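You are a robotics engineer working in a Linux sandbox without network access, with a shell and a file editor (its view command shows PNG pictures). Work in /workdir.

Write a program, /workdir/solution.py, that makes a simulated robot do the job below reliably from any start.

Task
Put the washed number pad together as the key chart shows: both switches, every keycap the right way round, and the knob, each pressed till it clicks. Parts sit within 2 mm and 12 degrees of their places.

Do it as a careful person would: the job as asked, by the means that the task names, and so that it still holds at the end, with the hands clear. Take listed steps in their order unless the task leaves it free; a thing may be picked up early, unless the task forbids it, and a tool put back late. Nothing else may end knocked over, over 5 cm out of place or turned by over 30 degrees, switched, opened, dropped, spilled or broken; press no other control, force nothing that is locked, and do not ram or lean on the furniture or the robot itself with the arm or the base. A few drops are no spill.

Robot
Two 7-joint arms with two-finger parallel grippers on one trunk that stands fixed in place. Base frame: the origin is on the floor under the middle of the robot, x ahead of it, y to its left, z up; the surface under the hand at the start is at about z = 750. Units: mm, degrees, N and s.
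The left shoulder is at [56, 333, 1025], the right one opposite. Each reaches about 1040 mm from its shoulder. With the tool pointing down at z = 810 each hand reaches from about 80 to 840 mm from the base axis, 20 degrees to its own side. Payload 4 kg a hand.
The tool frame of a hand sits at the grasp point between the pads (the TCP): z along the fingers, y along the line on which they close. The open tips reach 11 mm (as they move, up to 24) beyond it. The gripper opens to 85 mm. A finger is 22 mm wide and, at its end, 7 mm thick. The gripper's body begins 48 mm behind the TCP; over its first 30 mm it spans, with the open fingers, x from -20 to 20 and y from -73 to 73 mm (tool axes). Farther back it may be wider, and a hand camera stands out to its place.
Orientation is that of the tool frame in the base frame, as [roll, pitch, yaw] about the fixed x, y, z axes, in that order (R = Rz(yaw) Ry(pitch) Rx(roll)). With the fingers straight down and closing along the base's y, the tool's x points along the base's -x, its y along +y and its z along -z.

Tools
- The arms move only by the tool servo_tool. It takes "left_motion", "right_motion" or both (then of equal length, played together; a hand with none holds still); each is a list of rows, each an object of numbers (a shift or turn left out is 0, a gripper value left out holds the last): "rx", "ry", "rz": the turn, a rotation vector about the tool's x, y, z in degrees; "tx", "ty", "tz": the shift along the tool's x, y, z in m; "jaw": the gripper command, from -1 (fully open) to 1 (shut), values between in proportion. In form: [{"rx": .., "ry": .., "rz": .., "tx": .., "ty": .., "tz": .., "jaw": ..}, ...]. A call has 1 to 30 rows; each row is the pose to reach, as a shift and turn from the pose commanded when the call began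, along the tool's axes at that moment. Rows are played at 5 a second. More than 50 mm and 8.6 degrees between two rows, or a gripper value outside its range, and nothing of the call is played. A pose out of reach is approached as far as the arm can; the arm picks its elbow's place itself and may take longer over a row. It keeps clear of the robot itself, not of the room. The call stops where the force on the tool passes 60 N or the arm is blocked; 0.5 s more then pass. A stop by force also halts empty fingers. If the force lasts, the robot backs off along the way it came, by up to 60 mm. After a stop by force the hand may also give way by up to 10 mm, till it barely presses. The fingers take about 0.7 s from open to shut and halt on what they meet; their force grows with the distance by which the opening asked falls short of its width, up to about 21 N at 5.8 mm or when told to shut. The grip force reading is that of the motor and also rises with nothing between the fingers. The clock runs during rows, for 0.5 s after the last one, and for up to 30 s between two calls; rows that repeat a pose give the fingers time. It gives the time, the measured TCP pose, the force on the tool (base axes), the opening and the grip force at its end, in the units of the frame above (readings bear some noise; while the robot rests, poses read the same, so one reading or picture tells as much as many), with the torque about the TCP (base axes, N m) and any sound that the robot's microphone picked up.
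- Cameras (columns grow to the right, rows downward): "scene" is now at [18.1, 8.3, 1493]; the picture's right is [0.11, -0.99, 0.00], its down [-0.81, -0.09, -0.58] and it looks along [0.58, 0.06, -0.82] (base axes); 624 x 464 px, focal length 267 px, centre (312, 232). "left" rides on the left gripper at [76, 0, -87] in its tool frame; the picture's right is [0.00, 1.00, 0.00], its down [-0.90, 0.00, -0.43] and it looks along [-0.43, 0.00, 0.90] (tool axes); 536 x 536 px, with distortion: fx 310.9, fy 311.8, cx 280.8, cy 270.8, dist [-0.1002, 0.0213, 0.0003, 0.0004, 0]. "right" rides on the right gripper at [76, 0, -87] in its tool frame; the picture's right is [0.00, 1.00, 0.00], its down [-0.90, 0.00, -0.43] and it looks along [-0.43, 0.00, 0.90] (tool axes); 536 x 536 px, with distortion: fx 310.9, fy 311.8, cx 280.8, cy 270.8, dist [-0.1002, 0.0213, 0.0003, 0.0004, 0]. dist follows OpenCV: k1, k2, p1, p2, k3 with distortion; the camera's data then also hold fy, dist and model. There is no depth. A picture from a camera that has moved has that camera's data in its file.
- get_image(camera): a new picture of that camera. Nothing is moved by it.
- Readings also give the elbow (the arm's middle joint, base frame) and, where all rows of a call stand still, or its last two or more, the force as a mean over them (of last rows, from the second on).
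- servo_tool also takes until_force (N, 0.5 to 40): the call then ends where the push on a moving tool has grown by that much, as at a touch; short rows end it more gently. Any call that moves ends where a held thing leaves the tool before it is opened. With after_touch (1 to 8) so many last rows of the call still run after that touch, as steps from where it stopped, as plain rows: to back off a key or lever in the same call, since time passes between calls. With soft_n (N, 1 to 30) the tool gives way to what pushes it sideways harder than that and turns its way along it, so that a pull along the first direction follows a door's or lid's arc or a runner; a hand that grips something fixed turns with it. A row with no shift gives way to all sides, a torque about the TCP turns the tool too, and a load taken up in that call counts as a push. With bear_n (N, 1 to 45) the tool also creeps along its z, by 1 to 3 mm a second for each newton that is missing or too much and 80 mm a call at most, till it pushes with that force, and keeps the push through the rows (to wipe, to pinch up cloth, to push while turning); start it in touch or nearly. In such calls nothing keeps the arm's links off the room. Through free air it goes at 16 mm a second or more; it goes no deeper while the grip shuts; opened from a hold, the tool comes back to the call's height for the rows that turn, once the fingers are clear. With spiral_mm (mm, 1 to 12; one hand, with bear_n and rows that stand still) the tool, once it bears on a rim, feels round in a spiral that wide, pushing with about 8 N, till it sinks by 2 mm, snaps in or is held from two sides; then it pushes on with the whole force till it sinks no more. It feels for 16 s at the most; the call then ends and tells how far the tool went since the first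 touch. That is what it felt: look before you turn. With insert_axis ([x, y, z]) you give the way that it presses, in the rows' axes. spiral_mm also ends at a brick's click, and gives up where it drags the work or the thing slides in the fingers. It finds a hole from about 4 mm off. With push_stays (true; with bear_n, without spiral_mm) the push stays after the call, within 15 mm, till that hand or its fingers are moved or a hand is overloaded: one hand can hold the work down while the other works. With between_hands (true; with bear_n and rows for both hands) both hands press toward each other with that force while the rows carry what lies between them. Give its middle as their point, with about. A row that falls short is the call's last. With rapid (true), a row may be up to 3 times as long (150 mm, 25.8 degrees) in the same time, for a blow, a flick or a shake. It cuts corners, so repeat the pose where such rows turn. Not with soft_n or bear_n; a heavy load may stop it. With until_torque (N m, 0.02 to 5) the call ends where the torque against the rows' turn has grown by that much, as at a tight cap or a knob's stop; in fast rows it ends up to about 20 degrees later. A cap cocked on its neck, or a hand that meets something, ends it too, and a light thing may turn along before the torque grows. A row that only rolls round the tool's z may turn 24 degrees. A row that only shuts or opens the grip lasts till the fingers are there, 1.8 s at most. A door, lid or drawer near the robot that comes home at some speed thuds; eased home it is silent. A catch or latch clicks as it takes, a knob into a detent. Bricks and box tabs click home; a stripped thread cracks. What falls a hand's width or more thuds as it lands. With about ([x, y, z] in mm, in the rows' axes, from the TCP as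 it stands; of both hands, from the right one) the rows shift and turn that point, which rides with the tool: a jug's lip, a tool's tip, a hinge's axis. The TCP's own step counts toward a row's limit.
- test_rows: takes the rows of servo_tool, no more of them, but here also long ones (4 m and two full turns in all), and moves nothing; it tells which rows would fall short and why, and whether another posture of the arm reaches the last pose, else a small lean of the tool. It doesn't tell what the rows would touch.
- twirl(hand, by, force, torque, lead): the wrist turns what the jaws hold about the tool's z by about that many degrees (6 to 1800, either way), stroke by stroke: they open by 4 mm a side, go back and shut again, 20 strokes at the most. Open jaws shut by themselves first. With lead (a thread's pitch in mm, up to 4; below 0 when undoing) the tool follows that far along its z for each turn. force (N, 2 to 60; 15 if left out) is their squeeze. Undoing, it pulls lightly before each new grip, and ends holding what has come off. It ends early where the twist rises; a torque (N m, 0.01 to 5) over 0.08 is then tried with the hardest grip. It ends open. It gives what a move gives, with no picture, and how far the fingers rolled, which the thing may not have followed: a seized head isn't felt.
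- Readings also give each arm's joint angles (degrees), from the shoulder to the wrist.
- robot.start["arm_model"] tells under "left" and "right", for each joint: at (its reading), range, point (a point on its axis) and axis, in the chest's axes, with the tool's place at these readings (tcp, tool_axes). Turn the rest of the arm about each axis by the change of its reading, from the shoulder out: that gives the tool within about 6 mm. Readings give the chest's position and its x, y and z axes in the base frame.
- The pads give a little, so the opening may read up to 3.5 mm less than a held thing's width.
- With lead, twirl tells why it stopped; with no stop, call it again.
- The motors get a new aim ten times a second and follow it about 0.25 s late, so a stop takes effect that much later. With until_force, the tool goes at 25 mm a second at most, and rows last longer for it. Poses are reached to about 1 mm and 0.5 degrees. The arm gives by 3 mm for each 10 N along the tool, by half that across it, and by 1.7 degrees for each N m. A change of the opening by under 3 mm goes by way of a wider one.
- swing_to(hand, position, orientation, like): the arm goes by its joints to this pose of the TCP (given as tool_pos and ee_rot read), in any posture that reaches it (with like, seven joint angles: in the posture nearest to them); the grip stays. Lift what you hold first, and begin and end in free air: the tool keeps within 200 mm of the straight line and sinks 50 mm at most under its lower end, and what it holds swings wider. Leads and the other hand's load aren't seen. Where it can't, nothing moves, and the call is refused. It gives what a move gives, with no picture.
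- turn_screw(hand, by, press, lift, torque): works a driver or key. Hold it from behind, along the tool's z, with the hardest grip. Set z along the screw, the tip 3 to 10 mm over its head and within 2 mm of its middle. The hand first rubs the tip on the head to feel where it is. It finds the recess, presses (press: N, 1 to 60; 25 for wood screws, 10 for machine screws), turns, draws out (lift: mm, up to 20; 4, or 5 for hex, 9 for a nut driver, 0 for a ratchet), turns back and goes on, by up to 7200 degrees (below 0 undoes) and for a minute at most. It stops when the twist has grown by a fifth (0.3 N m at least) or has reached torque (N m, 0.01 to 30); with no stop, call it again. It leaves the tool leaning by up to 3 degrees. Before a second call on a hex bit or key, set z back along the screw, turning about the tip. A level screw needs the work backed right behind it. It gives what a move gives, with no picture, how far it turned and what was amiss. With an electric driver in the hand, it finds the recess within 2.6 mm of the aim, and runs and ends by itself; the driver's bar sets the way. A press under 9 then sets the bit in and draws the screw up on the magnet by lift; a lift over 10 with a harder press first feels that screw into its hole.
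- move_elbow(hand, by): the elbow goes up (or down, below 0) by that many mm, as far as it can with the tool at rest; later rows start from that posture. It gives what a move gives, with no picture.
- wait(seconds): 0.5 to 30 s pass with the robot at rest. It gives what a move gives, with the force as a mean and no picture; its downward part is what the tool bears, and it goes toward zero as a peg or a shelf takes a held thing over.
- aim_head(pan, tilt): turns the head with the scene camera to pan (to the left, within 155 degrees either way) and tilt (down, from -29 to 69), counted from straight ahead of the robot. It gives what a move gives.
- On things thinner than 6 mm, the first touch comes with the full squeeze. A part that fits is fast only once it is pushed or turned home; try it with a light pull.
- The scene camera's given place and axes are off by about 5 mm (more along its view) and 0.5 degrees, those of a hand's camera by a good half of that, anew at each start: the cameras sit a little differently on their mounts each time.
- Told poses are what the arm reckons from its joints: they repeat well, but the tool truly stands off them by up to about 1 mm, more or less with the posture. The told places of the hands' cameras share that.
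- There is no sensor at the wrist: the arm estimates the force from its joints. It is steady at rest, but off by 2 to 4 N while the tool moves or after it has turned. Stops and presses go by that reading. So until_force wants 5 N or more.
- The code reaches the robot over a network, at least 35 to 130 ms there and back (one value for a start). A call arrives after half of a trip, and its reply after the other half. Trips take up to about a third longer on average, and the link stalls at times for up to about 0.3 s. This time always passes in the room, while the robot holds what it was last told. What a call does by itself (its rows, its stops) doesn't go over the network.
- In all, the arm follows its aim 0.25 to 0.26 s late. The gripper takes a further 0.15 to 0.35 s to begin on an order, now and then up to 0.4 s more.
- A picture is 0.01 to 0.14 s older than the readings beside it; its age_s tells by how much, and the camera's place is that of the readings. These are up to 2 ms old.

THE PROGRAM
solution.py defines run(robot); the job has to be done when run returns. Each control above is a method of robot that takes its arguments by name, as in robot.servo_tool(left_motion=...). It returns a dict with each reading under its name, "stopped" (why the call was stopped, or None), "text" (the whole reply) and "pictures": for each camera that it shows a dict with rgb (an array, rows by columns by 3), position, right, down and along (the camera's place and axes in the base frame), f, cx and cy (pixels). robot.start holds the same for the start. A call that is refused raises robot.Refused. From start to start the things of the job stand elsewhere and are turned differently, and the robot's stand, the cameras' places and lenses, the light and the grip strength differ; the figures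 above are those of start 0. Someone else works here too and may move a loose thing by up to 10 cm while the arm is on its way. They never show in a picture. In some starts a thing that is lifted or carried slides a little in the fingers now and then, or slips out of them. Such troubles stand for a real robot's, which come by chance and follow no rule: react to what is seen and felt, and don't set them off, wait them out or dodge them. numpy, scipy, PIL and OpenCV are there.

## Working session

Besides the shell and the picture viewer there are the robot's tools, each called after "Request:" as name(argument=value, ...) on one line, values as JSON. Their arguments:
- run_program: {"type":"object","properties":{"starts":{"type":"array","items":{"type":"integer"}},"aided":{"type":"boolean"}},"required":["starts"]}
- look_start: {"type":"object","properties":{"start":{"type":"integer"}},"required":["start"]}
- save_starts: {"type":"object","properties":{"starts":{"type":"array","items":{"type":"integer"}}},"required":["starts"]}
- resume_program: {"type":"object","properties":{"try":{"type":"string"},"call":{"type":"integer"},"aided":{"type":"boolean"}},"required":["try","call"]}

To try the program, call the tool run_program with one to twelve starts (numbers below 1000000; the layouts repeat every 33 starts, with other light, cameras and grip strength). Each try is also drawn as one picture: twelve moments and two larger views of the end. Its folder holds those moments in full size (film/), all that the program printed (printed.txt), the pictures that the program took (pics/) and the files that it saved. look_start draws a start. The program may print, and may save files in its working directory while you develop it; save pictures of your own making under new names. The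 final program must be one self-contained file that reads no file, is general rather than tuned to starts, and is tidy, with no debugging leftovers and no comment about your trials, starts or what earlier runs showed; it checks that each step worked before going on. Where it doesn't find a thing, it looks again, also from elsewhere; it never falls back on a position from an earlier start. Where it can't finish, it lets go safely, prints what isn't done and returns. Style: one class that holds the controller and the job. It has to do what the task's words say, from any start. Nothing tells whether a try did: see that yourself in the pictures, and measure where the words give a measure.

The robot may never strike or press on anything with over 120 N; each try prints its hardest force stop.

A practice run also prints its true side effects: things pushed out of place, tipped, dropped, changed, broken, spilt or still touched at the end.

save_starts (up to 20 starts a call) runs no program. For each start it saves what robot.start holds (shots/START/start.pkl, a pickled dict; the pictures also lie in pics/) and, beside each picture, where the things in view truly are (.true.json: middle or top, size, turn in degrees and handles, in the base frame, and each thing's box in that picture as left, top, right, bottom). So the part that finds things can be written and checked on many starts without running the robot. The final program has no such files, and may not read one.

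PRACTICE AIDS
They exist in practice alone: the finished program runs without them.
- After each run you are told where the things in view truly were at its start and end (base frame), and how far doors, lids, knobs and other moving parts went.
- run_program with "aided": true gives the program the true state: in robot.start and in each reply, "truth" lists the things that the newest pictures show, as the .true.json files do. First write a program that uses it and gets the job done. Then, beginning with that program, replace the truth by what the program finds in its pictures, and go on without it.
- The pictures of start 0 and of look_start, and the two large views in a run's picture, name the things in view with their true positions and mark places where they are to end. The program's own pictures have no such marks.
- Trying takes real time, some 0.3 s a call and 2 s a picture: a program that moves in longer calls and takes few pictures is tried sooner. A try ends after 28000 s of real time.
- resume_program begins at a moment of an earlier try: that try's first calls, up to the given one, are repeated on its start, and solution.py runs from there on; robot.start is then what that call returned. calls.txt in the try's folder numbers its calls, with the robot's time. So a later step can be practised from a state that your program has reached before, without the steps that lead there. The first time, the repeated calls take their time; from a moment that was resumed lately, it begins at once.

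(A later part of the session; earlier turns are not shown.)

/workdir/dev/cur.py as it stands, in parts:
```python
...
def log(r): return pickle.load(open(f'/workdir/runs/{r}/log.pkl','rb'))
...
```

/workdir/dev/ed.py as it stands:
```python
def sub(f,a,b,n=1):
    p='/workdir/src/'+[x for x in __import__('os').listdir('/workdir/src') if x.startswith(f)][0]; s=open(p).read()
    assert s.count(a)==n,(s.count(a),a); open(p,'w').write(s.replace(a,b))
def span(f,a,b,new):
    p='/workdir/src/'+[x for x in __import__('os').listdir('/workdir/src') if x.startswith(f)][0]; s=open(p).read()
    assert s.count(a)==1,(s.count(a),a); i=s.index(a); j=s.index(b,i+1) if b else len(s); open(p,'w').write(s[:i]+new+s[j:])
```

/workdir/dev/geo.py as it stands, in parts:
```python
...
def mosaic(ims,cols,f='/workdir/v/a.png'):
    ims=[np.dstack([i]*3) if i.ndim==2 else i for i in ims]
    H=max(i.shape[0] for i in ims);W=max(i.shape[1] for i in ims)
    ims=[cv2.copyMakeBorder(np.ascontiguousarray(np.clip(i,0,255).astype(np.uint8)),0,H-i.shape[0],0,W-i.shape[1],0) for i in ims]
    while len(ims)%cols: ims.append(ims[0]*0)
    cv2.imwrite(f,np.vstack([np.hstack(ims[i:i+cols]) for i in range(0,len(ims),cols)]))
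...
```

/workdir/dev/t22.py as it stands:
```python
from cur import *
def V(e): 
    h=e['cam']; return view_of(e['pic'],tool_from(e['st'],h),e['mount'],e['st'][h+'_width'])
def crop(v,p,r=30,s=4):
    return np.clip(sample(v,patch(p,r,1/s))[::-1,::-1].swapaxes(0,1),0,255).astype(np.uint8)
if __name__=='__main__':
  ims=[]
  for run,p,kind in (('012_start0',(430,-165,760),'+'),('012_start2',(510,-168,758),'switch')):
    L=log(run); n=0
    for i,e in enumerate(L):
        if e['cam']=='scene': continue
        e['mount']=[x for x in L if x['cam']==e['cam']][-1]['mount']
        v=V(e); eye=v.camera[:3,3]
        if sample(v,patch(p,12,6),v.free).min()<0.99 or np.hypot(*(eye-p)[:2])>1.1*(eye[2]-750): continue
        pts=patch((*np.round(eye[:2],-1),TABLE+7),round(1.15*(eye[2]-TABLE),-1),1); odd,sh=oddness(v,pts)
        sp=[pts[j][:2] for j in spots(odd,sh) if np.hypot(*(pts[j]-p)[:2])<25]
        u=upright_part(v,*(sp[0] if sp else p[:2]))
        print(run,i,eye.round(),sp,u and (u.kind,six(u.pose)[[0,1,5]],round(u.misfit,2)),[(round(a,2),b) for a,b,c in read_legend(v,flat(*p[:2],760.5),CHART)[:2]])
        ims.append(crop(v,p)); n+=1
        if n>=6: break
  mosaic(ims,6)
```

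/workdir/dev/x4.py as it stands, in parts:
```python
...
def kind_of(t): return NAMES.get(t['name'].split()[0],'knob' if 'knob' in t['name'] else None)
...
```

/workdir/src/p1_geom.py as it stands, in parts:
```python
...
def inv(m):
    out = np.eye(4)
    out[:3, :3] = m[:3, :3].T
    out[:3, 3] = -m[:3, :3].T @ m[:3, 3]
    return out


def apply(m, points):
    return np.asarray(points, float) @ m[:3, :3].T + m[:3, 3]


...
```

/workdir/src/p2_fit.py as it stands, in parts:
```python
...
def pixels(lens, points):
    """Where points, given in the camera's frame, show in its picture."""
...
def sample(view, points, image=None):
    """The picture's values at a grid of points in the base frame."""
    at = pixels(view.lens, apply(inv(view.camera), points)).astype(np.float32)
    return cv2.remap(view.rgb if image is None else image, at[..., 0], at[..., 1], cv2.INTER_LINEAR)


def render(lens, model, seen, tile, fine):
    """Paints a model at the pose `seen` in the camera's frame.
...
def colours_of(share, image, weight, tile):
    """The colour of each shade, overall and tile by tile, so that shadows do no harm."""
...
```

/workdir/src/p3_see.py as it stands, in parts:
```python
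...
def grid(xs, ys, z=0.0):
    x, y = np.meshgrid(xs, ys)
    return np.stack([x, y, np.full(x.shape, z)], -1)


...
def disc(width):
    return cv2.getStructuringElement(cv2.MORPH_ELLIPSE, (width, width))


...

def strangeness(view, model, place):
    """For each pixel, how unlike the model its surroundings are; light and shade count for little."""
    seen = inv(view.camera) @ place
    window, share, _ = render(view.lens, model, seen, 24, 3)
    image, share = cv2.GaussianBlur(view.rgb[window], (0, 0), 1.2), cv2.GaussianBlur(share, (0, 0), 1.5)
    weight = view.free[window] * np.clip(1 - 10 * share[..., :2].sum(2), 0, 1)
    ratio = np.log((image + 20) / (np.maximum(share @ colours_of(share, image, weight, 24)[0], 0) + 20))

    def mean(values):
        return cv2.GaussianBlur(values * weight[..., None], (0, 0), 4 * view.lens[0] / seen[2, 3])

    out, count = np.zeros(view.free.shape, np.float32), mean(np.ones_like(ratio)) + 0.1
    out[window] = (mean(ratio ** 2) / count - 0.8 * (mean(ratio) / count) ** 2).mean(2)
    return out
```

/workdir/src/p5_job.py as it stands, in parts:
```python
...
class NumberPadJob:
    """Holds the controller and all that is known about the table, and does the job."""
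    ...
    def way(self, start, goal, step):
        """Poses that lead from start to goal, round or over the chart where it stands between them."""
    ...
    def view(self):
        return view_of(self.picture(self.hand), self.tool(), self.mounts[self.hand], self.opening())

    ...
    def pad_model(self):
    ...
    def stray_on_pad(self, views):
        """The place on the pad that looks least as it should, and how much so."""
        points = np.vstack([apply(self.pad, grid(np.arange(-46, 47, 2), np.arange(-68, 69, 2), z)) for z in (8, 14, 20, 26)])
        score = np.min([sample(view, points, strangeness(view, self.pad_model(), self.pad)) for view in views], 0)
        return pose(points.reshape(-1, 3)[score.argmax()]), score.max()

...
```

Request:
run_program(starts=[0,2,8,11,13,14], aided=true)

```text
start 0: the program ran to its end; ended at 760 s after 501 calls; force stops 0; side effects: none; picture: runs/024_start0/film.png
truly, at the start (base frame, mm): number pad middle [585.0, 46.0, 763.0], turned -87.0 degrees; loose key switch middle [642.0, -42.0, 758.0], turned -72.0 degrees; loose key switch middle [536.0, -85.0, 758.0], turned -88.0 degrees; lock keycap middle [629.0, 229.0, 755.0], turned 150.0 degrees; divide keycap middle [647.0, 169.0, 755.0], turned -57.0 degrees; times keycap middle [436.0, -23.0, 755.0], turned 116.0 degrees; minus keycap middle [596.0, 181.0, 755.0], turned -80.0 degrees; seven keycap middle [420.0, 134.0, 755.0], turned -76.0 degrees; eight keycap middle [496.0, 291.0, 755.0], turned 84.0 degrees; nine keycap middle [486.0, -40.0, 755.0], turned -171.0 degrees; plus keycap middle [430.0, -165.0, 755.0], turned 18.0 degrees; four keycap middle [420.0, 195.0, 755.0], turned -82.0 degrees; five keycap middle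 [587.0, -58.0, 755.0], turned -79.0 degrees; six keycap middle [458.0, 168.0, 755.0], turned -165.0 degrees; one keycap middle [425.0, -71.0, 755.0], turned 49.0 degrees; two keycap middle [498.0, 167.0, 755.0], turned 53.0 degrees
truly, at the end (base frame, mm): number pad middle [585.0, 46.0, 763.0], turned -87.0 degrees; lock keycap middle [489.0, 169.0, 755.0], turned -85.0 degrees; divide keycap middle [529.0, 214.0, 755.0], turned -176.0 degrees; times keycap middle [474.0, 114.0, 755.0], turned -18.0 degrees; minus keycap middle [596.0, 181.0, 755.0], turned -80.0 degrees; seven keycap middle [420.0, 134.0, 755.0], turned -76.0 degrees; eight keycap middle [591.0, 55.0, 778.0], turned -88.0 degrees; nine keycap middle [592.0, 36.0, 778.0], turned -87.0 degrees; plus keycap middle [430.0, -165.0, 755.0], turned 18.0 degrees; four keycap middle [552.0, 152.0, 755.0], turned -178.0 degrees; five keycap middle [572.0, 54.0, 777.0], turned -83.0 degrees; six keycap middle [573.0, 35.0, 777.0], turned -90.0 degrees; one keycap middle [425.0, -71.0, 755.0], turned 49.0 degrees; two keycap middle [553.0, 54.0, 778.0], turned -88.0 degrees; three keycap middle [554.0, 34.0, 778.0], turned -84.0 degrees; enter keycap middle [472.0, -255.0, 755.0], turned 61.0 degrees

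start 2: the program ran to its end; ended at 505 s after 337 calls; force stops 0; side effects: none; picture: runs/024_start2/film.png
truly, at the start (base frame, mm): number pad middle [635.0, -39.0, 763.0], turned -94.0 degrees; loose key switch middle [659.0, -143.0, 758.0], turned 153.0 degrees; loose key switch middle [510.0, -168.0, 758.0], turned -76.0 degrees; lock keycap middle [540.0, 47.0, 755.0], turned -23.0 degrees; divide keycap middle [706.0, 190.0, 755.0], turned -166.0 degrees; times keycap middle [499.0, -117.0, 755.0], turned -102.0 degrees; minus keycap middle [669.0, 68.0, 755.0], turned 171.0 degrees; seven keycap middle [584.0, 148.0, 755.0], turned -64.0 degrees; eight keycap middle [467.0, 76.0, 755.0], turned 35.0 degrees; nine keycap middle [614.0, -143.0, 755.0], turned -154.0 degrees; plus keycap middle [475.0, -237.0, 755.0], turned -112.0 degrees; four keycap middle [544.0, 118.0, 755.0], turned 5.0 degrees; five keycap middle [758.0, -62.0, 755.0], turned -172.0 degrees; six keycap middle [612.0, 72.0, 755.0], turned -91.0 degrees; one keycap middle [565.0, -115.0, 755.0], turned 168.0 degrees; two keycap middle [624.0, 116.0, 755.0], turned 158.0 degrees
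truly, at the end (base frame, mm): number pad middle [635.0, -39.0, 763.0], turned -94.0 degrees; loose key switch middle [659.0, -143.0, 758.0], turned 153.0 degrees; lock keycap middle [496.0, 74.0, 755.0], turned -93.0 degrees; divide keycap middle [706.0, 190.0, 755.0], turned -166.0 degrees; minus keycap middle [669.0, 68.0, 755.0], turned 171.0 degrees; seven keycap middle [584.0, 148.0, 755.0], turned -64.0 degrees; four keycap middle [544.0, 118.0, 755.0], turned 5.0 degrees; six keycap middle [622.0, -47.0, 778.0], turned -94.0 degrees; one keycap middle [635.0, -122.0, 755.0], turned -53.0 degrees; three keycap middle [700.0, 121.0, 755.0], turned -4.0 degrees; zero keycap middle [507.0, -62.0, 755.0], turned -100.0 degrees; point keycap middle [527.0, 161.0, 755.0], turned -153.0 degrees; volume knob middle [551.0, 209.0, 758.0], turned -111.0 degrees; hair dryer cord middle [826.0, 158.0, 756.0]

start 8: the program ran to its end; ended at 795 s after 499 calls; force stops 0; side effects: none; picture: runs/024_start8/film.png
truly, at the start (base frame, mm): number pad middle [565.0, -137.0, 763.0], turned -87.0 degrees; loose key switch middle [592.0, -230.0, 758.0], turned -75.0 degrees; loose key switch middle [423.0, -313.0, 758.0], turned -84.0 degrees; lock keycap middle [642.0, 13.0, 755.0], turned -154.0 degrees; divide keycap middle [646.0, 79.0, 755.0], turned -99.0 degrees; times keycap middle [455.0, -233.0, 755.0], turned -112.0 degrees; minus keycap middle [662.0, -70.0, 755.0], turned -82.0 degrees; seven keycap middle [426.0, -70.0, 755.0], turned -104.0 degrees; eight keycap middle [440.0, -25.0, 755.0], turned 54.0 degrees; nine keycap middle [516.0, -235.0, 755.0], turned 173.0 degrees; plus keycap middle [540.0, -292.0, 755.0],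 turned -101.0 degrees; four keycap middle [484.0, -1.0, 755.0], turned 73.0 degrees; five keycap middle [672.0, -176.0, 755.0], turned -74.0 degrees; six keycap middle [528.0, -22.0, 755.0], turned 147.0 degrees; one keycap middle [427.0, -188.0, 755.0], turned 154.0 degrees; two keycap middle [485.0, -43.0, 755.0], turned -74.0 degrees
truly, at the end (base frame, mm): number pad middle [565.0, -137.0, 763.0], turned -87.0 degrees; loose key switch middle [590.0, -239.0, 758.0], turned -87.0 degrees; loose key switch middle [611.0, -40.0, 758.0], turned 97.0 degrees; lock keycap middle [509.0, -232.0, 755.0], turned -84.0 degrees; divide keycap middle [539.0, -40.0, 755.0], turned -86.0 degrees; times keycap middle [455.0, -233.0, 755.0], turned -112.0 degrees; minus keycap middle [640.0, -246.0, 755.0], turned 94.0 degrees; seven keycap middle [469.0, -49.0, 755.0], turned -88.0 degrees; eight keycap middle [571.0, -127.0, 778.0], turned -88.0 degrees; nine keycap middle [572.0, -146.0, 778.0], turned -86.0 degrees; plus keycap middle [540.0, -292.0, 755.0], turned -101.0 degrees; four keycap middle [484.0, -1.0, 755.0], turned 73.0 degrees; five keycap middle [552.0, -128.0, 778.0], turned -88.0 degrees; six keycap middle [553.0, -147.0, 778.0], turned -86.0 degrees; one keycap middle [427.0, -188.0, 755.0], turned 154.0 degrees; two keycap middle [533.0, -129.0, 778.0], turned -88.0 degrees

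start 11: the program ran to its end; ended at 710 s after 454 calls; force stops 0; side effects: none; picture: runs/024_start11/film.png
truly, at the start (base frame, mm): number pad middle [570.0, -100.0, 763.0], turned -90.0 degrees; loose key switch middle [541.0, -218.0, 758.0], turned -97.0 degrees; loose key switch middle [535.0, -184.0, 758.0], turned -96.0 degrees; lock keycap middle [655.0, 25.0, 755.0], turned -13.0 degrees; divide keycap middle [617.0, -6.0, 755.0], turned -97.0 degrees; times keycap middle [437.0, -175.0, 755.0], turned -177.0 degrees; minus keycap middle [537.0, -4.0, 755.0], turned -33.0 degrees; seven keycap middle [433.0, -8.0, 755.0], turned 23.0 degrees; eight keycap middle [457.0, 62.0, 755.0], turned 170.0 degrees; nine keycap middle [499.0, -217.0, 755.0], turned 169.0 degrees; plus keycap middle [463.0, -342.0, 755.0], turned -24.0 degrees; four keycap middle [578.0, 100.0, 755.0], turned -72.0 degrees; five keycap middle [699.0, -136.0, 755.0], turned 10.0 degrees; six keycap middle [529.0, 50.0, 755.0], turned -95.0 degrees; one keycap middle [451.0, -279.0, 755.0], turned -94.0 degrees; two keycap middle [495.0, -1.0, 755.0], turned -86.0 degrees
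truly, at the end (base frame, mm): number pad middle [570.0, -100.0, 763.0], turned -90.0 degrees; loose key switch middle [541.0, -218.0, 758.0], turned -97.0 degrees; loose key switch middle [448.0, -110.0, 758.0], turned -178.0 degrees; lock keycap middle [655.0, 25.0, 755.0], turned -13.0 degrees; divide keycap middle [617.0, -6.0, 755.0], turned -97.0 degrees; times keycap middle [437.0, -175.0, 755.0], turned -177.0 degrees; minus keycap middle [570.0, 21.0, 755.0], turned -89.0 degrees; seven keycap middle [440.0, -59.0, 755.0], turned -90.0 degrees; eight keycap middle [577.0, -91.0, 778.0], turned -93.0 degrees; nine keycap middle [577.0, -110.0, 778.0], turned -91.0 degrees; plus keycap middle [490.0, -214.0, 755.0], turned -90.0 degrees; four keycap middle [578.0, 100.0, 755.0], turned -72.0 degrees; five keycap middle [558.0, -91.0, 778.0], turned -90.0 degrees; six keycap middle [558.0, -110.0, 778.0], turned -90.0 degrees; one keycap middle [451.0, -279.0, 755.0], turned -94.0 degrees; two keycap middle [538.0, -91.0, 777.0], turned -89.0 degrees

start 13: the program ran to its end; ended at 548 s after 361 calls; force stops 0; side effects: none; picture: runs/024_start13/film.png
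truly, at the start (base frame, mm): number pad middle [581.0, -47.0, 763.0], turned -80.0 degrees; loose key switch middle [716.0, -88.0, 758.0], turned -129.0 degrees; loose key switch middle [483.0, -190.0, 758.0], turned 164.0 degrees; lock keycap middle [764.0, 86.0, 755.0], turned 175.0 degrees; divide keycap middle [485.0, 128.0, 755.0], turned 177.0 degrees; times keycap middle [502.0, -148.0, 755.0], turned -176.0 degrees; minus keycap middle [703.0, 33.0, 755.0], turned 139.0 degrees; seven keycap middle [469.0, -5.0, 755.0], turned -77.0 degrees; eight keycap middle [467.0, 38.0, 755.0], turned 10.0 degrees; nine keycap middle [591.0, -130.0, 755.0], turned 173.0 degrees; plus keycap middle [479.0, -247.0, 755.0], turned -92.0 degrees; four keycap middle [595.0, 68.0, 755.0], turned 11.0 degrees; five keycap middle [656.0, -131.0, 755.0], turned 83.0 degrees; six keycap middle [687.0, 87.0, 755.0], turned -11.0 degrees; one keycap middle [520.0, -195.0, 755.0], turned 105.0 degrees; two keycap middle [634.0, 78.0, 755.0], turned -178.0 degrees
truly, at the end (base frame, mm): number pad middle [581.0, -47.0, 763.0], turned -80.0 degrees; loose key switch middle [603.0, -16.0, 771.0], turned -100.0 degrees; loose key switch middle [483.0, -190.0, 758.0], turned 164.0 degrees; divide keycap middle [485.0, 128.0, 755.0], turned 177.0 degrees; times keycap middle [502.0, -148.0, 755.0], turned -176.0 degrees; minus keycap middle [688.0, 29.0, 755.0], turned 103.0 degrees; seven keycap middle [469.0, -5.0, 755.0], turned -77.0 degrees; eight keycap middle [586.0, -37.0, 778.0], turned -80.0 degrees; nine keycap middle [589.0, -56.0, 778.0], turned -79.0 degrees; plus keycap middle [554.0, 7.0, 755.0], turned 99.0 degrees; four keycap middle [471.0, 49.0, 755.0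], turned -80.0 degrees; five keycap middle [701.0, -110.0, 755.0], turned 100.0 degrees; six keycap middle [570.0, -59.0, 778.0], turned -80.0 degrees; one keycap middle [520.0, -195.0, 755.0], turned 105.0 degrees; two keycap middle [548.0, -43.0, 778.0], turned -80.0 degrees; three keycap middle [551.0, -62.0, 778.0], turned -80.0 degrees

start 14: the program ran to its end; ended at 583 s after 378 calls; force stops 0; side effects: none; picture: runs/024_start14/film.png
truly, at the start (base frame, mm): number pad middle [719.0, 54.0, 763.0], turned -86.0 degrees; loose key switch middle [766.0, -64.0, 758.0], turned 67.0 degrees; loose key switch middle [562.0, -143.0, 758.0], turned -23.0 degrees; lock keycap middle [797.0, 201.0, 755.0], turned 169.0 degrees; divide keycap middle [665.0, 246.0, 755.0], turned -107.0 degrees; times keycap middle [575.0, -69.0, 755.0], turned -164.0 degrees; seven keycap middle [620.0, 146.0, 755.0], turned 24.0 degrees; eight keycap middle [574.0, 167.0, 755.0], turned 14.0 degrees; nine keycap middle [591.0, -15.0, 755.0], turned -179.0 degrees; plus keycap middle [585.0, -205.0, 755.0], turned -142.0 degrees; four keycap middle [629.0, 206.0, 755.0], turned -85.0 degrees; five keycap middle [884.0, 85.0, 755.0], turned 48.0 degrees; one keycap middle [686.0, -80.0, 755.0], turned -135.0 degrees; two keycap middle [740.0, 203.0, 755.0], turned -155.0 degrees; three keycap middle [747.0, 275.0, 755.0], turned 12.0 degrees; enter keycap middle [611.0, -328.0, 755.0], turned -50.0 degrees
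truly, at the end (base frame, mm): number pad middle [719.0, 54.0, 763.0], turned -86.0 degrees; loose key switch middle [689.0, 187.0, 756.0], turned -83.0 degrees; lock keycap middle [797.0, 201.0, 755.0], turned 169.0 degrees; divide keycap middle [665.0, 246.0, 755.0], turned -107.0 degrees; times keycap middle [718.0, 239.0, 758.0], turned 3.0 degrees; minus keycap middle [730.0, 135.0, 755.0], turned -52.0 degrees; seven keycap middle [592.0, 106.0, 755.0], turned -174.0 degrees; plus keycap middle [585.0, -205.0, 755.0], turned -142.0 degrees; enter keycap middle [621.0, -289.0, 755.0], turned 14.0 degrees; zero keycap middle [603.0, 48.0, 755.0], turned 165.0 degrees; point keycap middle [667.0, 145.0, 755.0], turned 39.0 degrees; volume knob middle [701.0, 291.0, 758.0], turned -139.0 degrees; hair dryer cord middle [926.0, 258.0, 756.0]; dryer heat switch middle [899.0, 637.0, 798.0], slid to -0.0 (shut 0.0, open 9.0); dryer power switch middle [926.0, 633.0, 808.0], slid to -0.0 (shut 0.0, open 9.0); slim disc drive middle [1081.0, 443.0, 777.0], turned -94.0 degrees
truly, parts that move: dryer heat switch slides from 0 (shut) to 9 (open) mm: -0 at the start, -0 to -0 on the way, -0 at the end; dryer power switch slides from 0 (shut) to 9 (open) mm: -0 at the start, -0 to -0 on the way, -0 at the end
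```

```bash
cd /workdir; for s in 0 2 8; do echo "#### $s"; grep -E "==|TRUE|examined|SETBACK|stray|stopped|Trace|Error|wall" runs/024_start$s/say.txt | sed -E 's/array|\.0\b//g; s/^([0-9]+) p[0-9]+/\1/; s/, /,/g' | cut -c1-110; done
```

```text
#### 0
21 == topple 8
40 TRUE 8 ([509,246,758],95,98)
45 examined 8 [509,248,755.4] (([509.8,246. ,758.6]),98,np.float64(0.32))
59 TRUE 8 ([552,154,755],-88,0)
59 == topple /
77 TRUE / ([530,207,758],-177,98)
82 examined / [529,208,755.4] (([529.8,206.4,758.6]),98,np.float64(0.31))
96 TRUE / ([529,214,755],-176,0)
96 == topple knob
114 TRUE knob None
134 TRUE knob None
139 examined knob [548,308,755.4] (([549.6,306.6,758.1]),180,np.float64(0.11))
154 TRUE knob None
159 examined knob [537,297,755.4] (([537.4,295.1,759.8]),90,np.float64(0.46))
159 == drop switch
175 TRUE switch ([605,89,772],-137,112)
175 stray [545.07,25.25,792.23] 0.07
190 TRUE switch ([473,21,756],-133,112)
195 examined switch [472,20,755.4] (([473.4, 20.5,756.7]),112,np.float64(0.19))
210 TRUE switch ([470,13,758],92,0)
216 examined switch [469.65,14.22,757.85] (([470.4, 12.5,757.9]),0,np.float64(0.45))
305 == drop *
324 TRUE * ([541,35,783],-84,77)
324 stray [545.68,17,774.34] 0.14
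339 TRUE * ([477,130,758],-86,98)
344 examined * [476,131,755.4] (([477.5,128.9,758.6]),98,np.float64(0.25))
352    > stopped in row 10 (left hand): the held thing left the tool; the commanded pose is now the measured o
352 SETBACK Setback('lost on the way') 
396 == drop 4
413 TRUE 4 ([645,45,774],-76,98)
413 stray [541.9,46.93,780.32] 0.11
429 TRUE 4 ([647,-50,758],102,98)
434 examined 4 [646,-49,755.4] (([648. ,-50.6,758.6]),98,np.float64(0.31))
449 TRUE 4 ([551,150,758],3,98)
454 examined 4 [550,151,755.4] (([551.3,149.5,758.6]),98,np.float64(0.18))
470 TRUE 4 ([552,152,755],-178,0)
470 == drop Num
486 TRUE Num ([590,43,788],-86,0)
486 stray [600.31,45.68,774.37] 0.14
501 TRUE Num ([489,169,755],-85,0)
501 wall 1001.14
#### 2
22 == topple knob
24 SETBACK Setback('not where it was seen') 
25 == topple Num
42 TRUE Num ([512,24,758],-98,98)
61 TRUE Num ([496,74,755],-93,180)
67 examined Num [489,-27,755.4] (([486.8,-27.9,758.6]),98,np.float64(0.78))
67 == topple 4
69 SETBACK Setback('not where it was seen') 
70 == drop switch
87 TRUE switch ([656,-41,778],122,107)
87 stray [659.47,-40.54,775.2] 0.35
102 TRUE switch ([547,68,756],112,112)
107 examined switch [547,68,755.4] (([547.6, 67.4,756.7]),112,np.float64(0.11))
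124 TRUE switch ([550,54,758],-4,0)
129 examined switch [549.74,54.51,757.85] (([549.5, 53.6,757.9]),0,np.float64(0.31))
210 == drop *
228 TRUE * ([684,-37,771],-94,0)
228 stray [610.6,-47.57,774.88] 0.14
234 SETBACK not gripped
241 TRUE * ([684,-37,771],-94,0)
241 stray [679.45,-37.77,775.26] 0.15
247 SETBACK not gripped
255 TRUE * ([684,-37,771],-94,0)
255 stray [677.68,-37.54,775.03] 0.17
261 SETBACK not gripped
265 TRUE * ([684,-37,771],-94,0)
270 examined * [774,-56,755.4] (([771.8,-54.3,758.6]),98,np.float64(0.73))
315 == drop 1
334 TRUE 1 ([635,-122,755],-53,0)
334 stray [679.32,-37.71,775.36] 0.15
334 == drop knob
336 SETBACK Setback('not where it was seen') 
337 wall 695.22
#### 8
21 == topple switch
38 TRUE switch ([620,-261,758],94,68)
58 TRUE switch ([590,-239,758],-87,90)
64 examined switch [588,-241,755.4] (([ 589.5,-242. , 756.7]),112,np.float64(0.48))
64 == topple knob
81 TRUE knob None
101 TRUE knob None
107 examined knob [549,28,755.4] (([549.6, 27.5,758.1]),180,np.float64(0.13))
123 TRUE knob None
129 examined knob [583,-3,755.4] (([583. , -3.5,759.8]),90,np.float64(0.39))
143 TRUE knob None
149 examined knob [579.19,6.89,758.05] (([579.6,  6.5,758.1]),0,np.float64(0.17))
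149 == topple -
166 TRUE - ([640,-238,758],94,98)
171 examined - [638,-238,755.4] (([ 639.2,-237.6, 758.6]),98,np.float64(0.31))
186 TRUE - ([640,-246,755],94,0)
186 == drop switch
201 TRUE switch ([556,-140,778],-5,82)
201 stray [560.46,-135.72,781.02] 0.32
216 TRUE switch ([599,-38,758],-6,68)
222 examined switch [599,-35,755.4] (([599.5,-33.5,756.7]),112,np.float64(0.33))
239 TRUE switch ([615,-41,758],-87,68)
244 examined switch [616,-40,755.4] (([614.7,-41.2,758.3]),78,np.float64(0.23))
259 TRUE switch ([611,-40,758],97,0)
265 examined switch [611.07,-39.96,757.85] (([610.9,-40.3,757.9]),0,np.float64(0.29))
355 == drop /
374 TRUE / ([528,-141,788],-86,0)
374 stray [520.4,-138.11,774.18] 0.37
389 TRUE / ([539,-40,755],-86,0)
434 == drop 7
452 TRUE 7 ([570,-148,788],-87,0)
452 stray [520.15,-129.66,774.88] 0.17
467 TRUE 7 ([469,-49,755],-88,0)
467 == drop Num
484 TRUE Num ([523,-181,771],-119,0)
484 stray [516.56,-177.85,775.05] 0.19
499 TRUE Num ([509,-232,755],-84,0)
499 wall 1088.31
```

```bash
cd /workdir; for s in 11 13 14; do echo "#### $s"; grep -E "==|TRUE|examined|SETBACK|stopped|Trace|Error" runs/024_start$s/say.txt | sed -E 's/array|\.0\b|np.float64//g; s/^([0-9]+) p[0-9]+/\1/; s/, /,/g; s/examined \S+ \[[^]]*\] \(\(\[[^]]*\]\)/ex/; s/TRUE \S+//; s/SETBACK//' | cut -c1-60 | tr '\n' ';' | sed 's/;[0-9]* ==/\n/g'; done; cd dev; cat > t38.py <<'E'
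from t22 import *
C=[]; S=[]; F=[]
for s in (0,2,8,11,13,14):
    L=log(f'024_start{s}'); i=0
    while i<len(L)-1:
        e=L[i]
        if 'spot' in e and 'spot' in L[i+1]:
            T=[t for f in L[i-1:i+2] for t in f['truth'] if kind_of(t)==e['kind'] and np.hypot(*(t['centre'][:2]-e['spot'][:2]))<15]
            C.append(dict(name=f'{s}:{e["tag"]}',e=L[i:i+2],top=L[i-1],kind=e['kind'],spot=e['spot'],truth=T[0] if T else None)); i+=1
        elif 'stray' in e and 'stray' in L[i+1]:
            last={}
            for f in L[:i+2]:
                for t in f['truth'] or []:
                    if kind_of(t)!='switch': last[kind_of(t)]=t
            st=[(kind_of(t),t['centre'],t['tilt']) for t in list(last.values())+[t for t in L[i+1]['truth'] if kind_of(t)=='switch'] if kind_of(t) and (kind_of(t),)*2 not in e['done'] and t['centre'][2]>765]
            S.append(dict(name=f'{s}:{e["tag"]}',e=L[i:i+2],strays=st,kind=e['stray'])); i+=1
        i+=1
pickle.dump(C,open('lying.pkl','wb')); pickle.dump(S,open('stray.pkl','wb'))
print(len(C),len(S)); ims=[]
for c in sorted(C,key=lambda c:(c['kind'],c['truth']['tilt'] if c['truth'] else 0)):
    if c['kind'] in('switch','knob'):
        for e in c['e']:
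            v=V(e); u,w=pixels(v.lens,apply(inv(v.camera),c['spot'])).astype(int); im=cv2.resize(e['pic']['rgb'][w-28:w+24,u-26:u+26,::-1],None,fx=2.4,fy=2.4,interpolation=cv2.INTER_CUBIC)
            cv2.putText(im,f"{c['name']} {c['truth'] and c['truth']['tilt']}",(1,10),0,0.38,(255,255,255),1); ims.append(im)
mosaic(ims,10)
E
python3 t38.py
```

```text
#### 11
22 == topple knob;40  None;62  None;68 ex,0,(0.19))
 topple 8;84  ([490,87,758],90,98);89 ex,98,(0.14));105  ([470,45,755],89,0)
 topple 0;122  None;127 ex,180,(0.41))
 drop switch;143  ([547,-91,777],0,128);159  ([440,-97,756],0,112);165 ex,112,(0.13));179  ([448,-110,758],-178,0);185 ex,0,(0.26))
 drop -;292  ([547,-71,779],-86,18);307  ([570,21,755],-89,0)
 drop 7;368  ([579,-103,788],-91,0);383  ([440,-59,755],-90,0)
 drop +;399  ([564,-123,783],-82,70);414  ([642,-204,758],93,98);419 ex,98,(0.21));434  ([491,-198,758],-89,98);439 ex,98,(0.13));454  ([490,-214,755],-90,0);#### 13
21 == topple knob;38  None;59  None;64 ex,0,(0.13))
 topple -;82  ([701,-7,758],-171,98);88 ex,98,(0.39));103  ([688,29,755],103,0)
 topple Enter;122  None
 drop switch;138  ([603,-16,771],-94,62);144  not gripped;152  ([603,-16,771],-113,69);158  not gripped;166  ([603,-16,771],-97,60);173  not gripped;174    > stopped in row 1 (right hand): the held thing left ;177  ([603,-16,771],-100,61);183 ex,180,(0.44))
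 drop +;281  ([554,7,755],99,180)
 drop 4;346  ([566,-57,788],-80,0);361  ([471,49,755],-80,0)
 drop +;361  StopIteration() r p in job.loose if p.kind==kind),kind);    part,grip=job.approach(next(p for p in job.loose if p.ki;#### 14
22 == topple 7;41  ([590,111,758],-176,98);47 ex,98,(0.2));62  ([592,106,755],-174,0)
 topple Enter;80  ([632,-279,755],4,0)
 topple switch;98  ([853,21,758],-86,68);103 ex,78,(0.36));118  ([641,-51,758],178,0);123 ex,0,(0.25))
 drop switch;139  ([737,96,772],-83,135);154  ([689,187,756],-83,135);159 ex,78,(0.44))
 drop *;253  ([668,55,777],-64,100);268  ([718,239,758],3,98);273 ex,98,(0.43))
 drop 4;334  ([742,82,772],-95,38);340  not gripped;346  ([743,84,772],-88,27);352  not gripped;353    > stopped in row 1 (left hand): the held thing left t;360  ([745,82,771],-86,0);367  not gripped;370  ([745,82,771],-86,0);375 ex,0,(0.37))
 drop knob;377  Setback('not where it was seen') ;43 27
```

View /workdir/v/a.png

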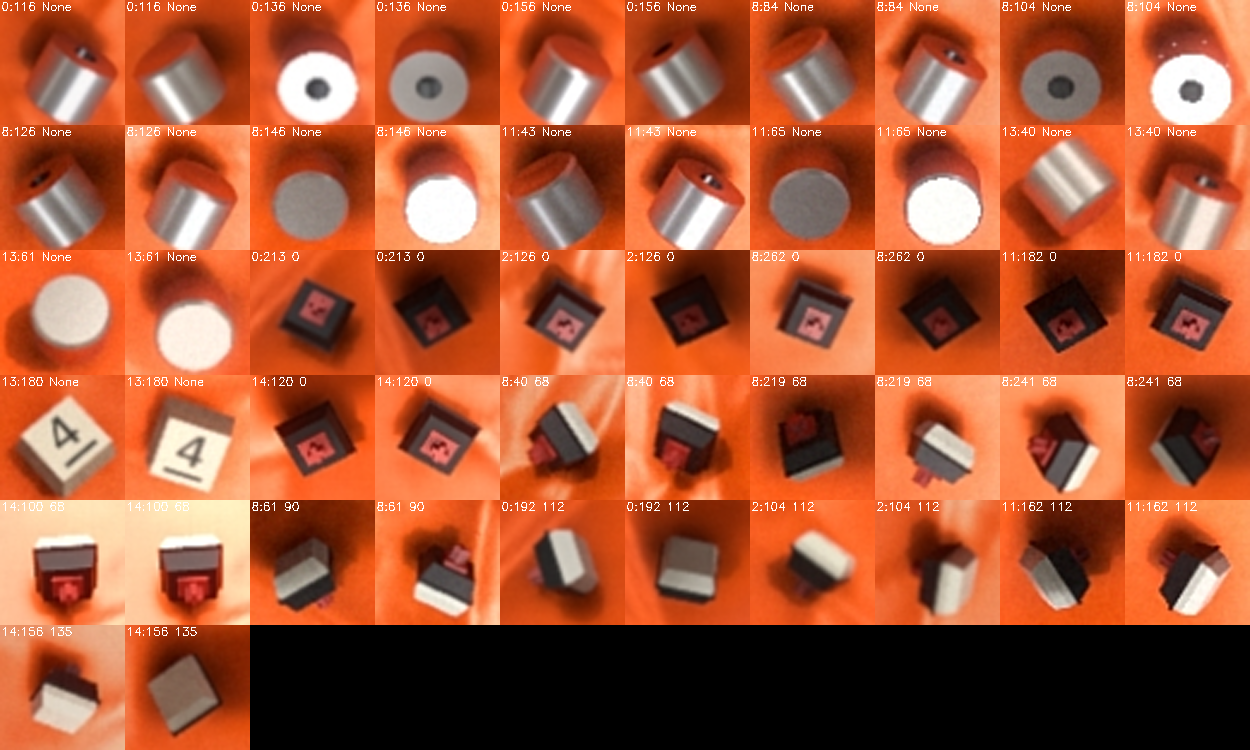

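```bash
cd /workdir/dev; cat > t39.py <<'E'
from t22 import *
S=pickle.load(open('stray.pkl','rb')); ims=[]
def J(e):
    job=NumberPadJob(SimpleNamespace(start={})); job.pad=e['pad']; job.done=e['done']; return job
if __name__=='__main__':
  for c in S:
    job=J(c['e'][1]); Vs=[V(e) for e in c['e']]; p,s=job.stray_on_pad(Vs)
    err=min([np.hypot(*(p[:2,3]-t[1][:2])) for t in c['strays']],default=-1)
    print(c['name'],[(t[0],t[1][2],t[2]) for t in c['strays']],round(err,1),round(float(s),2),end=' | ')
    if err>6 and len(ims)<16:
        for v in Vs:
            g=apply(job.pad,grid(np.arange(-52,52,.66),np.arange(75,-75,-.66),14)); ims.append(np.clip(sample(v,g),0,255).astype(np.uint8)[...,::-1].copy())
            ims.append(cv2.cvtColor(np.clip(sample(v,g,strangeness(v,job.pad_model(),job.pad))*float(sys.argv[1]),0,255).astype(np.uint8),cv2.COLOR_GRAY2BGR))
  mosaic(ims,8)
E
python3 t39.py 900
```

```text
0:172 [('switch', 772.0, 112)] 87.5 0.07 | 0:321 [('*', 783.0, 77)] 18.6 0.14 | 0:410 [('4', 774.0, 98)] 103.1 0.11 | 0:483 [('Num', 788.0, 0)] 10.7 0.14 | 2:84 [('switch', 778.0, 107)] 3.5 0.35 | 2:225 [('*', 771.0, 0)] 74.2 0.14 | 2:238 [('*', 771.0, 0)] 4.6 0.15 | 2:252 [('*', 771.0, 0)] 6.3 0.17 | 2:331 [('*', 771.0, 0)] 4.7 0.15 | 8:198 [('switch', 778.0, 82)] 6.2 0.32 | 8:372 [('/', 788.0, 0)] 8.1 0.37 | 8:449 [('7', 788.0, 0)] 53.1 0.17 | 8:481 [('Num', 771.0, 0)] 7.2 0.19 | 11:140 [('switch', 777.0, 128)] 1.4 0.45 | 11:289 [('-', 779.0, 18)] 3.5 0.26 | 11:365 [('7', 788.0, 0)] 7.8 0.26 | 11:396 [('+', 783.0, 70)] 46.6 0.19 | 13:135 [('switch', 771.0, 62)] 7.9 0.17 | 13:149 [('switch', 771.0, 69)] 4.1 0.21 | 13:163 [('switch', 771.0, 60)] 8.0 0.16 | 13:278 [('switch', 771.0, 61)] 71.4 0.17 | 13:343 [('4', 788.0, 0), ('switch', 771.0, 61)] 11.6 0.3 | 14:137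 [('switch', 772.0, 135)] 3.1 0.25 | 14:251 [('*', 777.0, 100)] 10.7 0.3 | 14:332 [('4', 772.0, 38)] 33.0 0.2 | 14:343 [('4', 772.0, 27)] 37.4 0.24 | 14:357 [('4', 771.0, 0)] 39.1 0.24 | 
```

View /workdir/v/a.png

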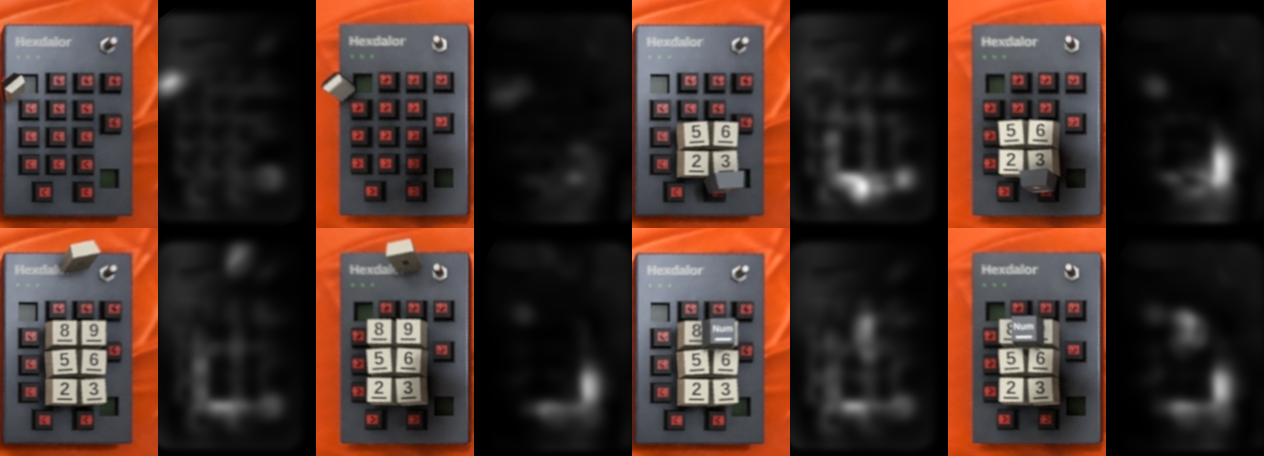

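```bash
cd /workdir/dev; python3 - <<'E'
from ed import *
span('p3','def strangeness(',None,'''def strangeness(view, model, place):
    """For each pixel, the share of its surroundings that neither the model nor light and shade explain."""
    def spread(values, reach):
        return cv2.GaussianBlur(values, (0, 0), reach * view.lens[0] / seen[2, 3])

    seen = inv(view.camera) @ place
    window, share, shades = render(view.lens, model, seen, 24, 3)
    image, share = cv2.GaussianBlur(view.rgb[window], (0, 0), 0.7), cv2.GaussianBlur(share, (0, 0), 1.2)
    sloping = share @ np.float32([shade[-1].isdigit() or shade in ("ground", "hole", "nut", "shaft") for shade in shades])
    level = view.free[window] * (sloping < 0.4)
    expected = np.log(np.maximum(share @ colours_of(share, image, view.free[window], 24)[0], 0) + 20).astype(np.float32)
    image, trust = np.log(image + 20), level
    for _ in range(3):
        excess = (image - expected).mean(2)
        light = spread(excess * trust, 14) / (spread(trust, 14) + 1e-3)
        trust = level / (1 + ((excess - light) / 0.15) ** 2)
    image -= light[..., None]
    off = np.maximum(image - cv2.dilate(expected, disc(3)), cv2.erode(expected, disc(3)) - image).max(2)
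    off = np.clip((off - 0.25 - 0.3 * share[..., 1]) / 0.25, 0, 1)
    out = np.zeros(view.free.shape, np.float32)
    out[window] = spread(off * level, 6) / (spread(level, 6) + 0.25)
    view.dbg = np.zeros(view.free.shape, np.float32); view.dbg[window] = off * level
    return out
''')
E
sed -i 's/sample(v,g,strangeness(v,job.pad_model(),job.pad))/sample(v,g,v.dbg)/; s/len(ims)<16/len(ims)<24/' t39.py; python3 t39.py 255 | sed 's/\.0,/,/g; s/[][()]//g'
```

```text
0:172 'switch', 772, 112 8.5 0.1 | 0:321 '*', 783, 77 8.4 0.23 | 0:410 '4', 774, 98 5.7 0.28 | 0:483 'Num', 788, 0 2.4 0.24 | 2:84 'switch', 778, 107 3.7 0.38 | 2:225 '*', 771, 0 8.7 0.26 | 2:238 '*', 771, 0 8.5 0.27 | 2:252 '*', 771, 0 8.3 0.27 | 2:331 '*', 771, 0 8.7 0.26 | 8:198 'switch', 778, 82 4.3 0.27 | 8:372 '/', 788, 0 11.9 0.57 | 8:449 '7', 788, 0 49.1 0.23 | 8:481 'Num', 771, 0 4.2 0.37 | 11:140 'switch', 777, 128 2.5 0.45 | 11:289 '-', 779, 18 5.7 0.39 | 11:365 '7', 788, 0 52.2 0.26 | 11:396 '+', 783, 70 6.8 0.29 | 13:135 'switch', 771, 62 4.7 0.11 | 13:149 'switch', 771, 69 4.0 0.19 | 13:163 'switch', 771, 60 0.9 0.1 | 13:278 'switch', 771, 61 72.3 0.22 | 13:343 '4', 788, 0, 'switch', 771, 61 14.6 0.31 | 14:137 'switch', 772, 135 5.9 0.4 | 14:251 '*', 777, 100 12.0 0.33 | 14:332 '4', 772, 38 69.2 0.24 | 14:343 '4', 772, 27 71.5 0.23 | 14:357 '4', 771, 0 72.9 0.24 | 
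```

View /workdir/v/a.png

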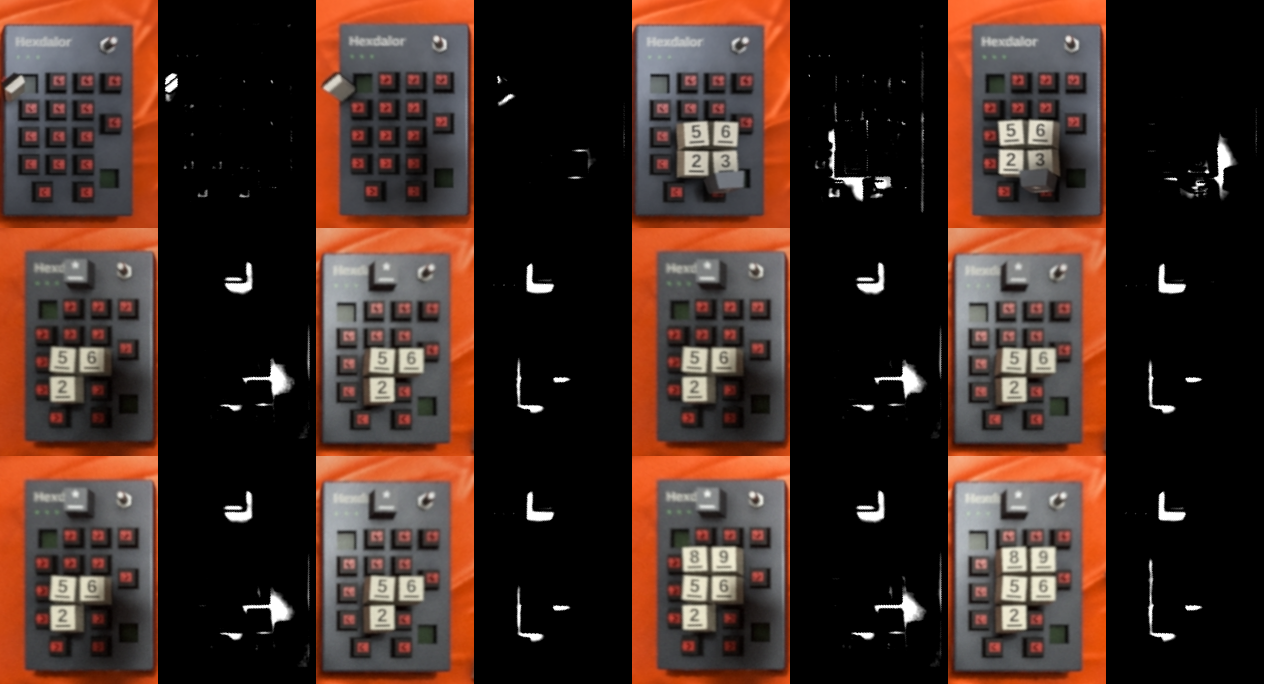

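```bash
cd /workdir/dev; python3 - <<'E'
from ed import *
span('p3','def strangeness(',None,'''def strangeness(view, model, place):
    """For each pixel, the share of its surroundings that neither the pad's model nor light and shade explain."""
    def spread(values, reach):
        return cv2.GaussianBlur(values, (0, 0), reach * view.lens[0] / seen[2, 3])

    seen = inv(view.camera) @ place
    window, share, shades = render(view.lens, model, seen, 24, 3)
    image, share = cv2.GaussianBlur(view.rgb[window], (0, 0), 0.7), cv2.GaussianBlur(share, (0, 0), 1.2)
    tops = share @ np.float32([shade.endswith(("top", "ink")) for shade in shades])
    floor = share @ np.float32([shade.startswith(("plate", "skip", "housing", "roof", "stem", "slider")) for shade in shades])
    level = trust = view.free[window] * (tops + floor > 0.9)
    expected = np.maximum(share @ colours_of(share, image, view.free[window], 24)[0], 1).astype(np.float32)
    gain = np.log((image.mean(2) + 1) / expected.mean(2))
    for _ in range(3):
        light = spread(gain * trust, 20) / (spread(trust, 20) + 1e-3)
        trust = level / (1 + ((gain - light) / 0.15) ** 2)
    shadow = np.minimum(20 * spread(tops, 9), 1.5) * (tops < 0.5)
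    light = np.exp(np.clip(gain, light - shadow, light))[..., None]
    brightest, darkest = (light * way(expected, disc(3)) + 20 for way in (cv2.dilate, cv2.erode))
    off = np.log(np.maximum((image + 20) / brightest, darkest / (image + 20)).max(2))
    off = np.clip((off - 0.18 - 0.3 * share[..., 1]) / 0.2, 0, 1)
    out = np.zeros(view.free.shape, np.float32)
    out[window] = spread(off * level, 7) / (spread(level, 7) + 0.2)
    view.dbg = np.zeros(view.free.shape, np.float32); view.dbg[window] = off * level
    return out
''')
E
cat > t39.py <<'E'
from t22 import *
S=pickle.load(open('stray.pkl','rb')); ims=[]
def J(e):
    job=NumberPadJob(SimpleNamespace(start={})); job.pad=e['pad']; job.done=e['done']; return job
if __name__=='__main__':
  for c in S:
    job=J(c['e'][1]); Vs=[V(e) for e in c['e']]
    P=np.vstack([apply(job.pad, grid(np.arange(-46, 47, 2), np.arange(-68, 69, 2), z)) for z in (10,15,20)])
    M=[strangeness(v,job.pad_model(),job.pad) for v in Vs]; sc=np.sqrt(np.prod([sample(v,P,m) for v,m in zip(Vs,M)],0))
    d=np.min([np.linalg.norm(P[...,:2]-t[1][:2],axis=2) for t in c['strays']],0); err=d.ravel()[sc.argmax()]
    print(c['name'],*[f'{t[0]}/{t[1][2]:.0f}/{t[2]}' for t in c['strays']],f'e{err:.0f} {sc[d<10].max():.2f} {sc[d>32].max():.2f}',end=' | ')
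    if err>7 and c['strays'][0][2] and len(ims)<16:
        for v in Vs:
            g=apply(job.pad,grid(np.arange(-52,52,.66),np.arange(75,-75,-.66),14)); ims.append(np.clip(sample(v,g),0,255).astype(np.uint8)[...,::-1].copy())
            ims.append(cv2.cvtColor(np.clip(sample(v,g,v.dbg)*255,0,255).astype(np.uint8),cv2.COLOR_GRAY2BGR))
  mosaic(ims,8)
E
python3 t39.py
```

```text
0:172 switch/772/112 e3 0.21 0.07 | 0:321 */783/77 e4 0.19 0.03 | 0:410 4/774/98 e1 0.44 0.02 | 0:483 Num/788/0 e2 0.29 0.09 | 2:84 switch/778/107 e1 0.44 0.04 | 2:225 */771/0 e9 0.26 0.04 | 2:238 */771/0 e9 0.27 0.04 | 2:252 */771/0 e8 0.27 0.04 | 2:331 */771/0 e9 0.22 0.04 | 8:198 switch/778/82 e2 0.40 0.08 | 8:372 //788/0 e16 0.24 0.03 | 8:449 7/788/0 e3 0.18 0.07 | 8:481 Num/771/0 e3 0.39 0.04 | 11:140 switch/777/128 e1 0.48 0.09 | 11:289 -/779/18 e2 0.45 0.08 | 11:365 7/788/0 e3 0.30 0.09 | 11:396 +/783/70 e7 0.32 0.10 | 13:135 switch/771/62 e4 0.13 0.06 | 13:149 switch/771/69 e2 0.15 0.04 | 13:163 switch/771/60 e4 0.12 0.04 | 13:278 switch/771/61 e2 0.12 0.03 | 13:343 4/788/0 switch/771/61 e5 0.27 0.05 | 14:137 switch/772/135 e3 0.44 0.03 | 14:251 */777/100 e13 0.36 0.03 | 14:332 4/772/38 e2 0.22 0.03 | 14:343 4/772/27 e4 0.23 0.07 | 14:357 4/771/0 e3 0.27 0.08 | 
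```

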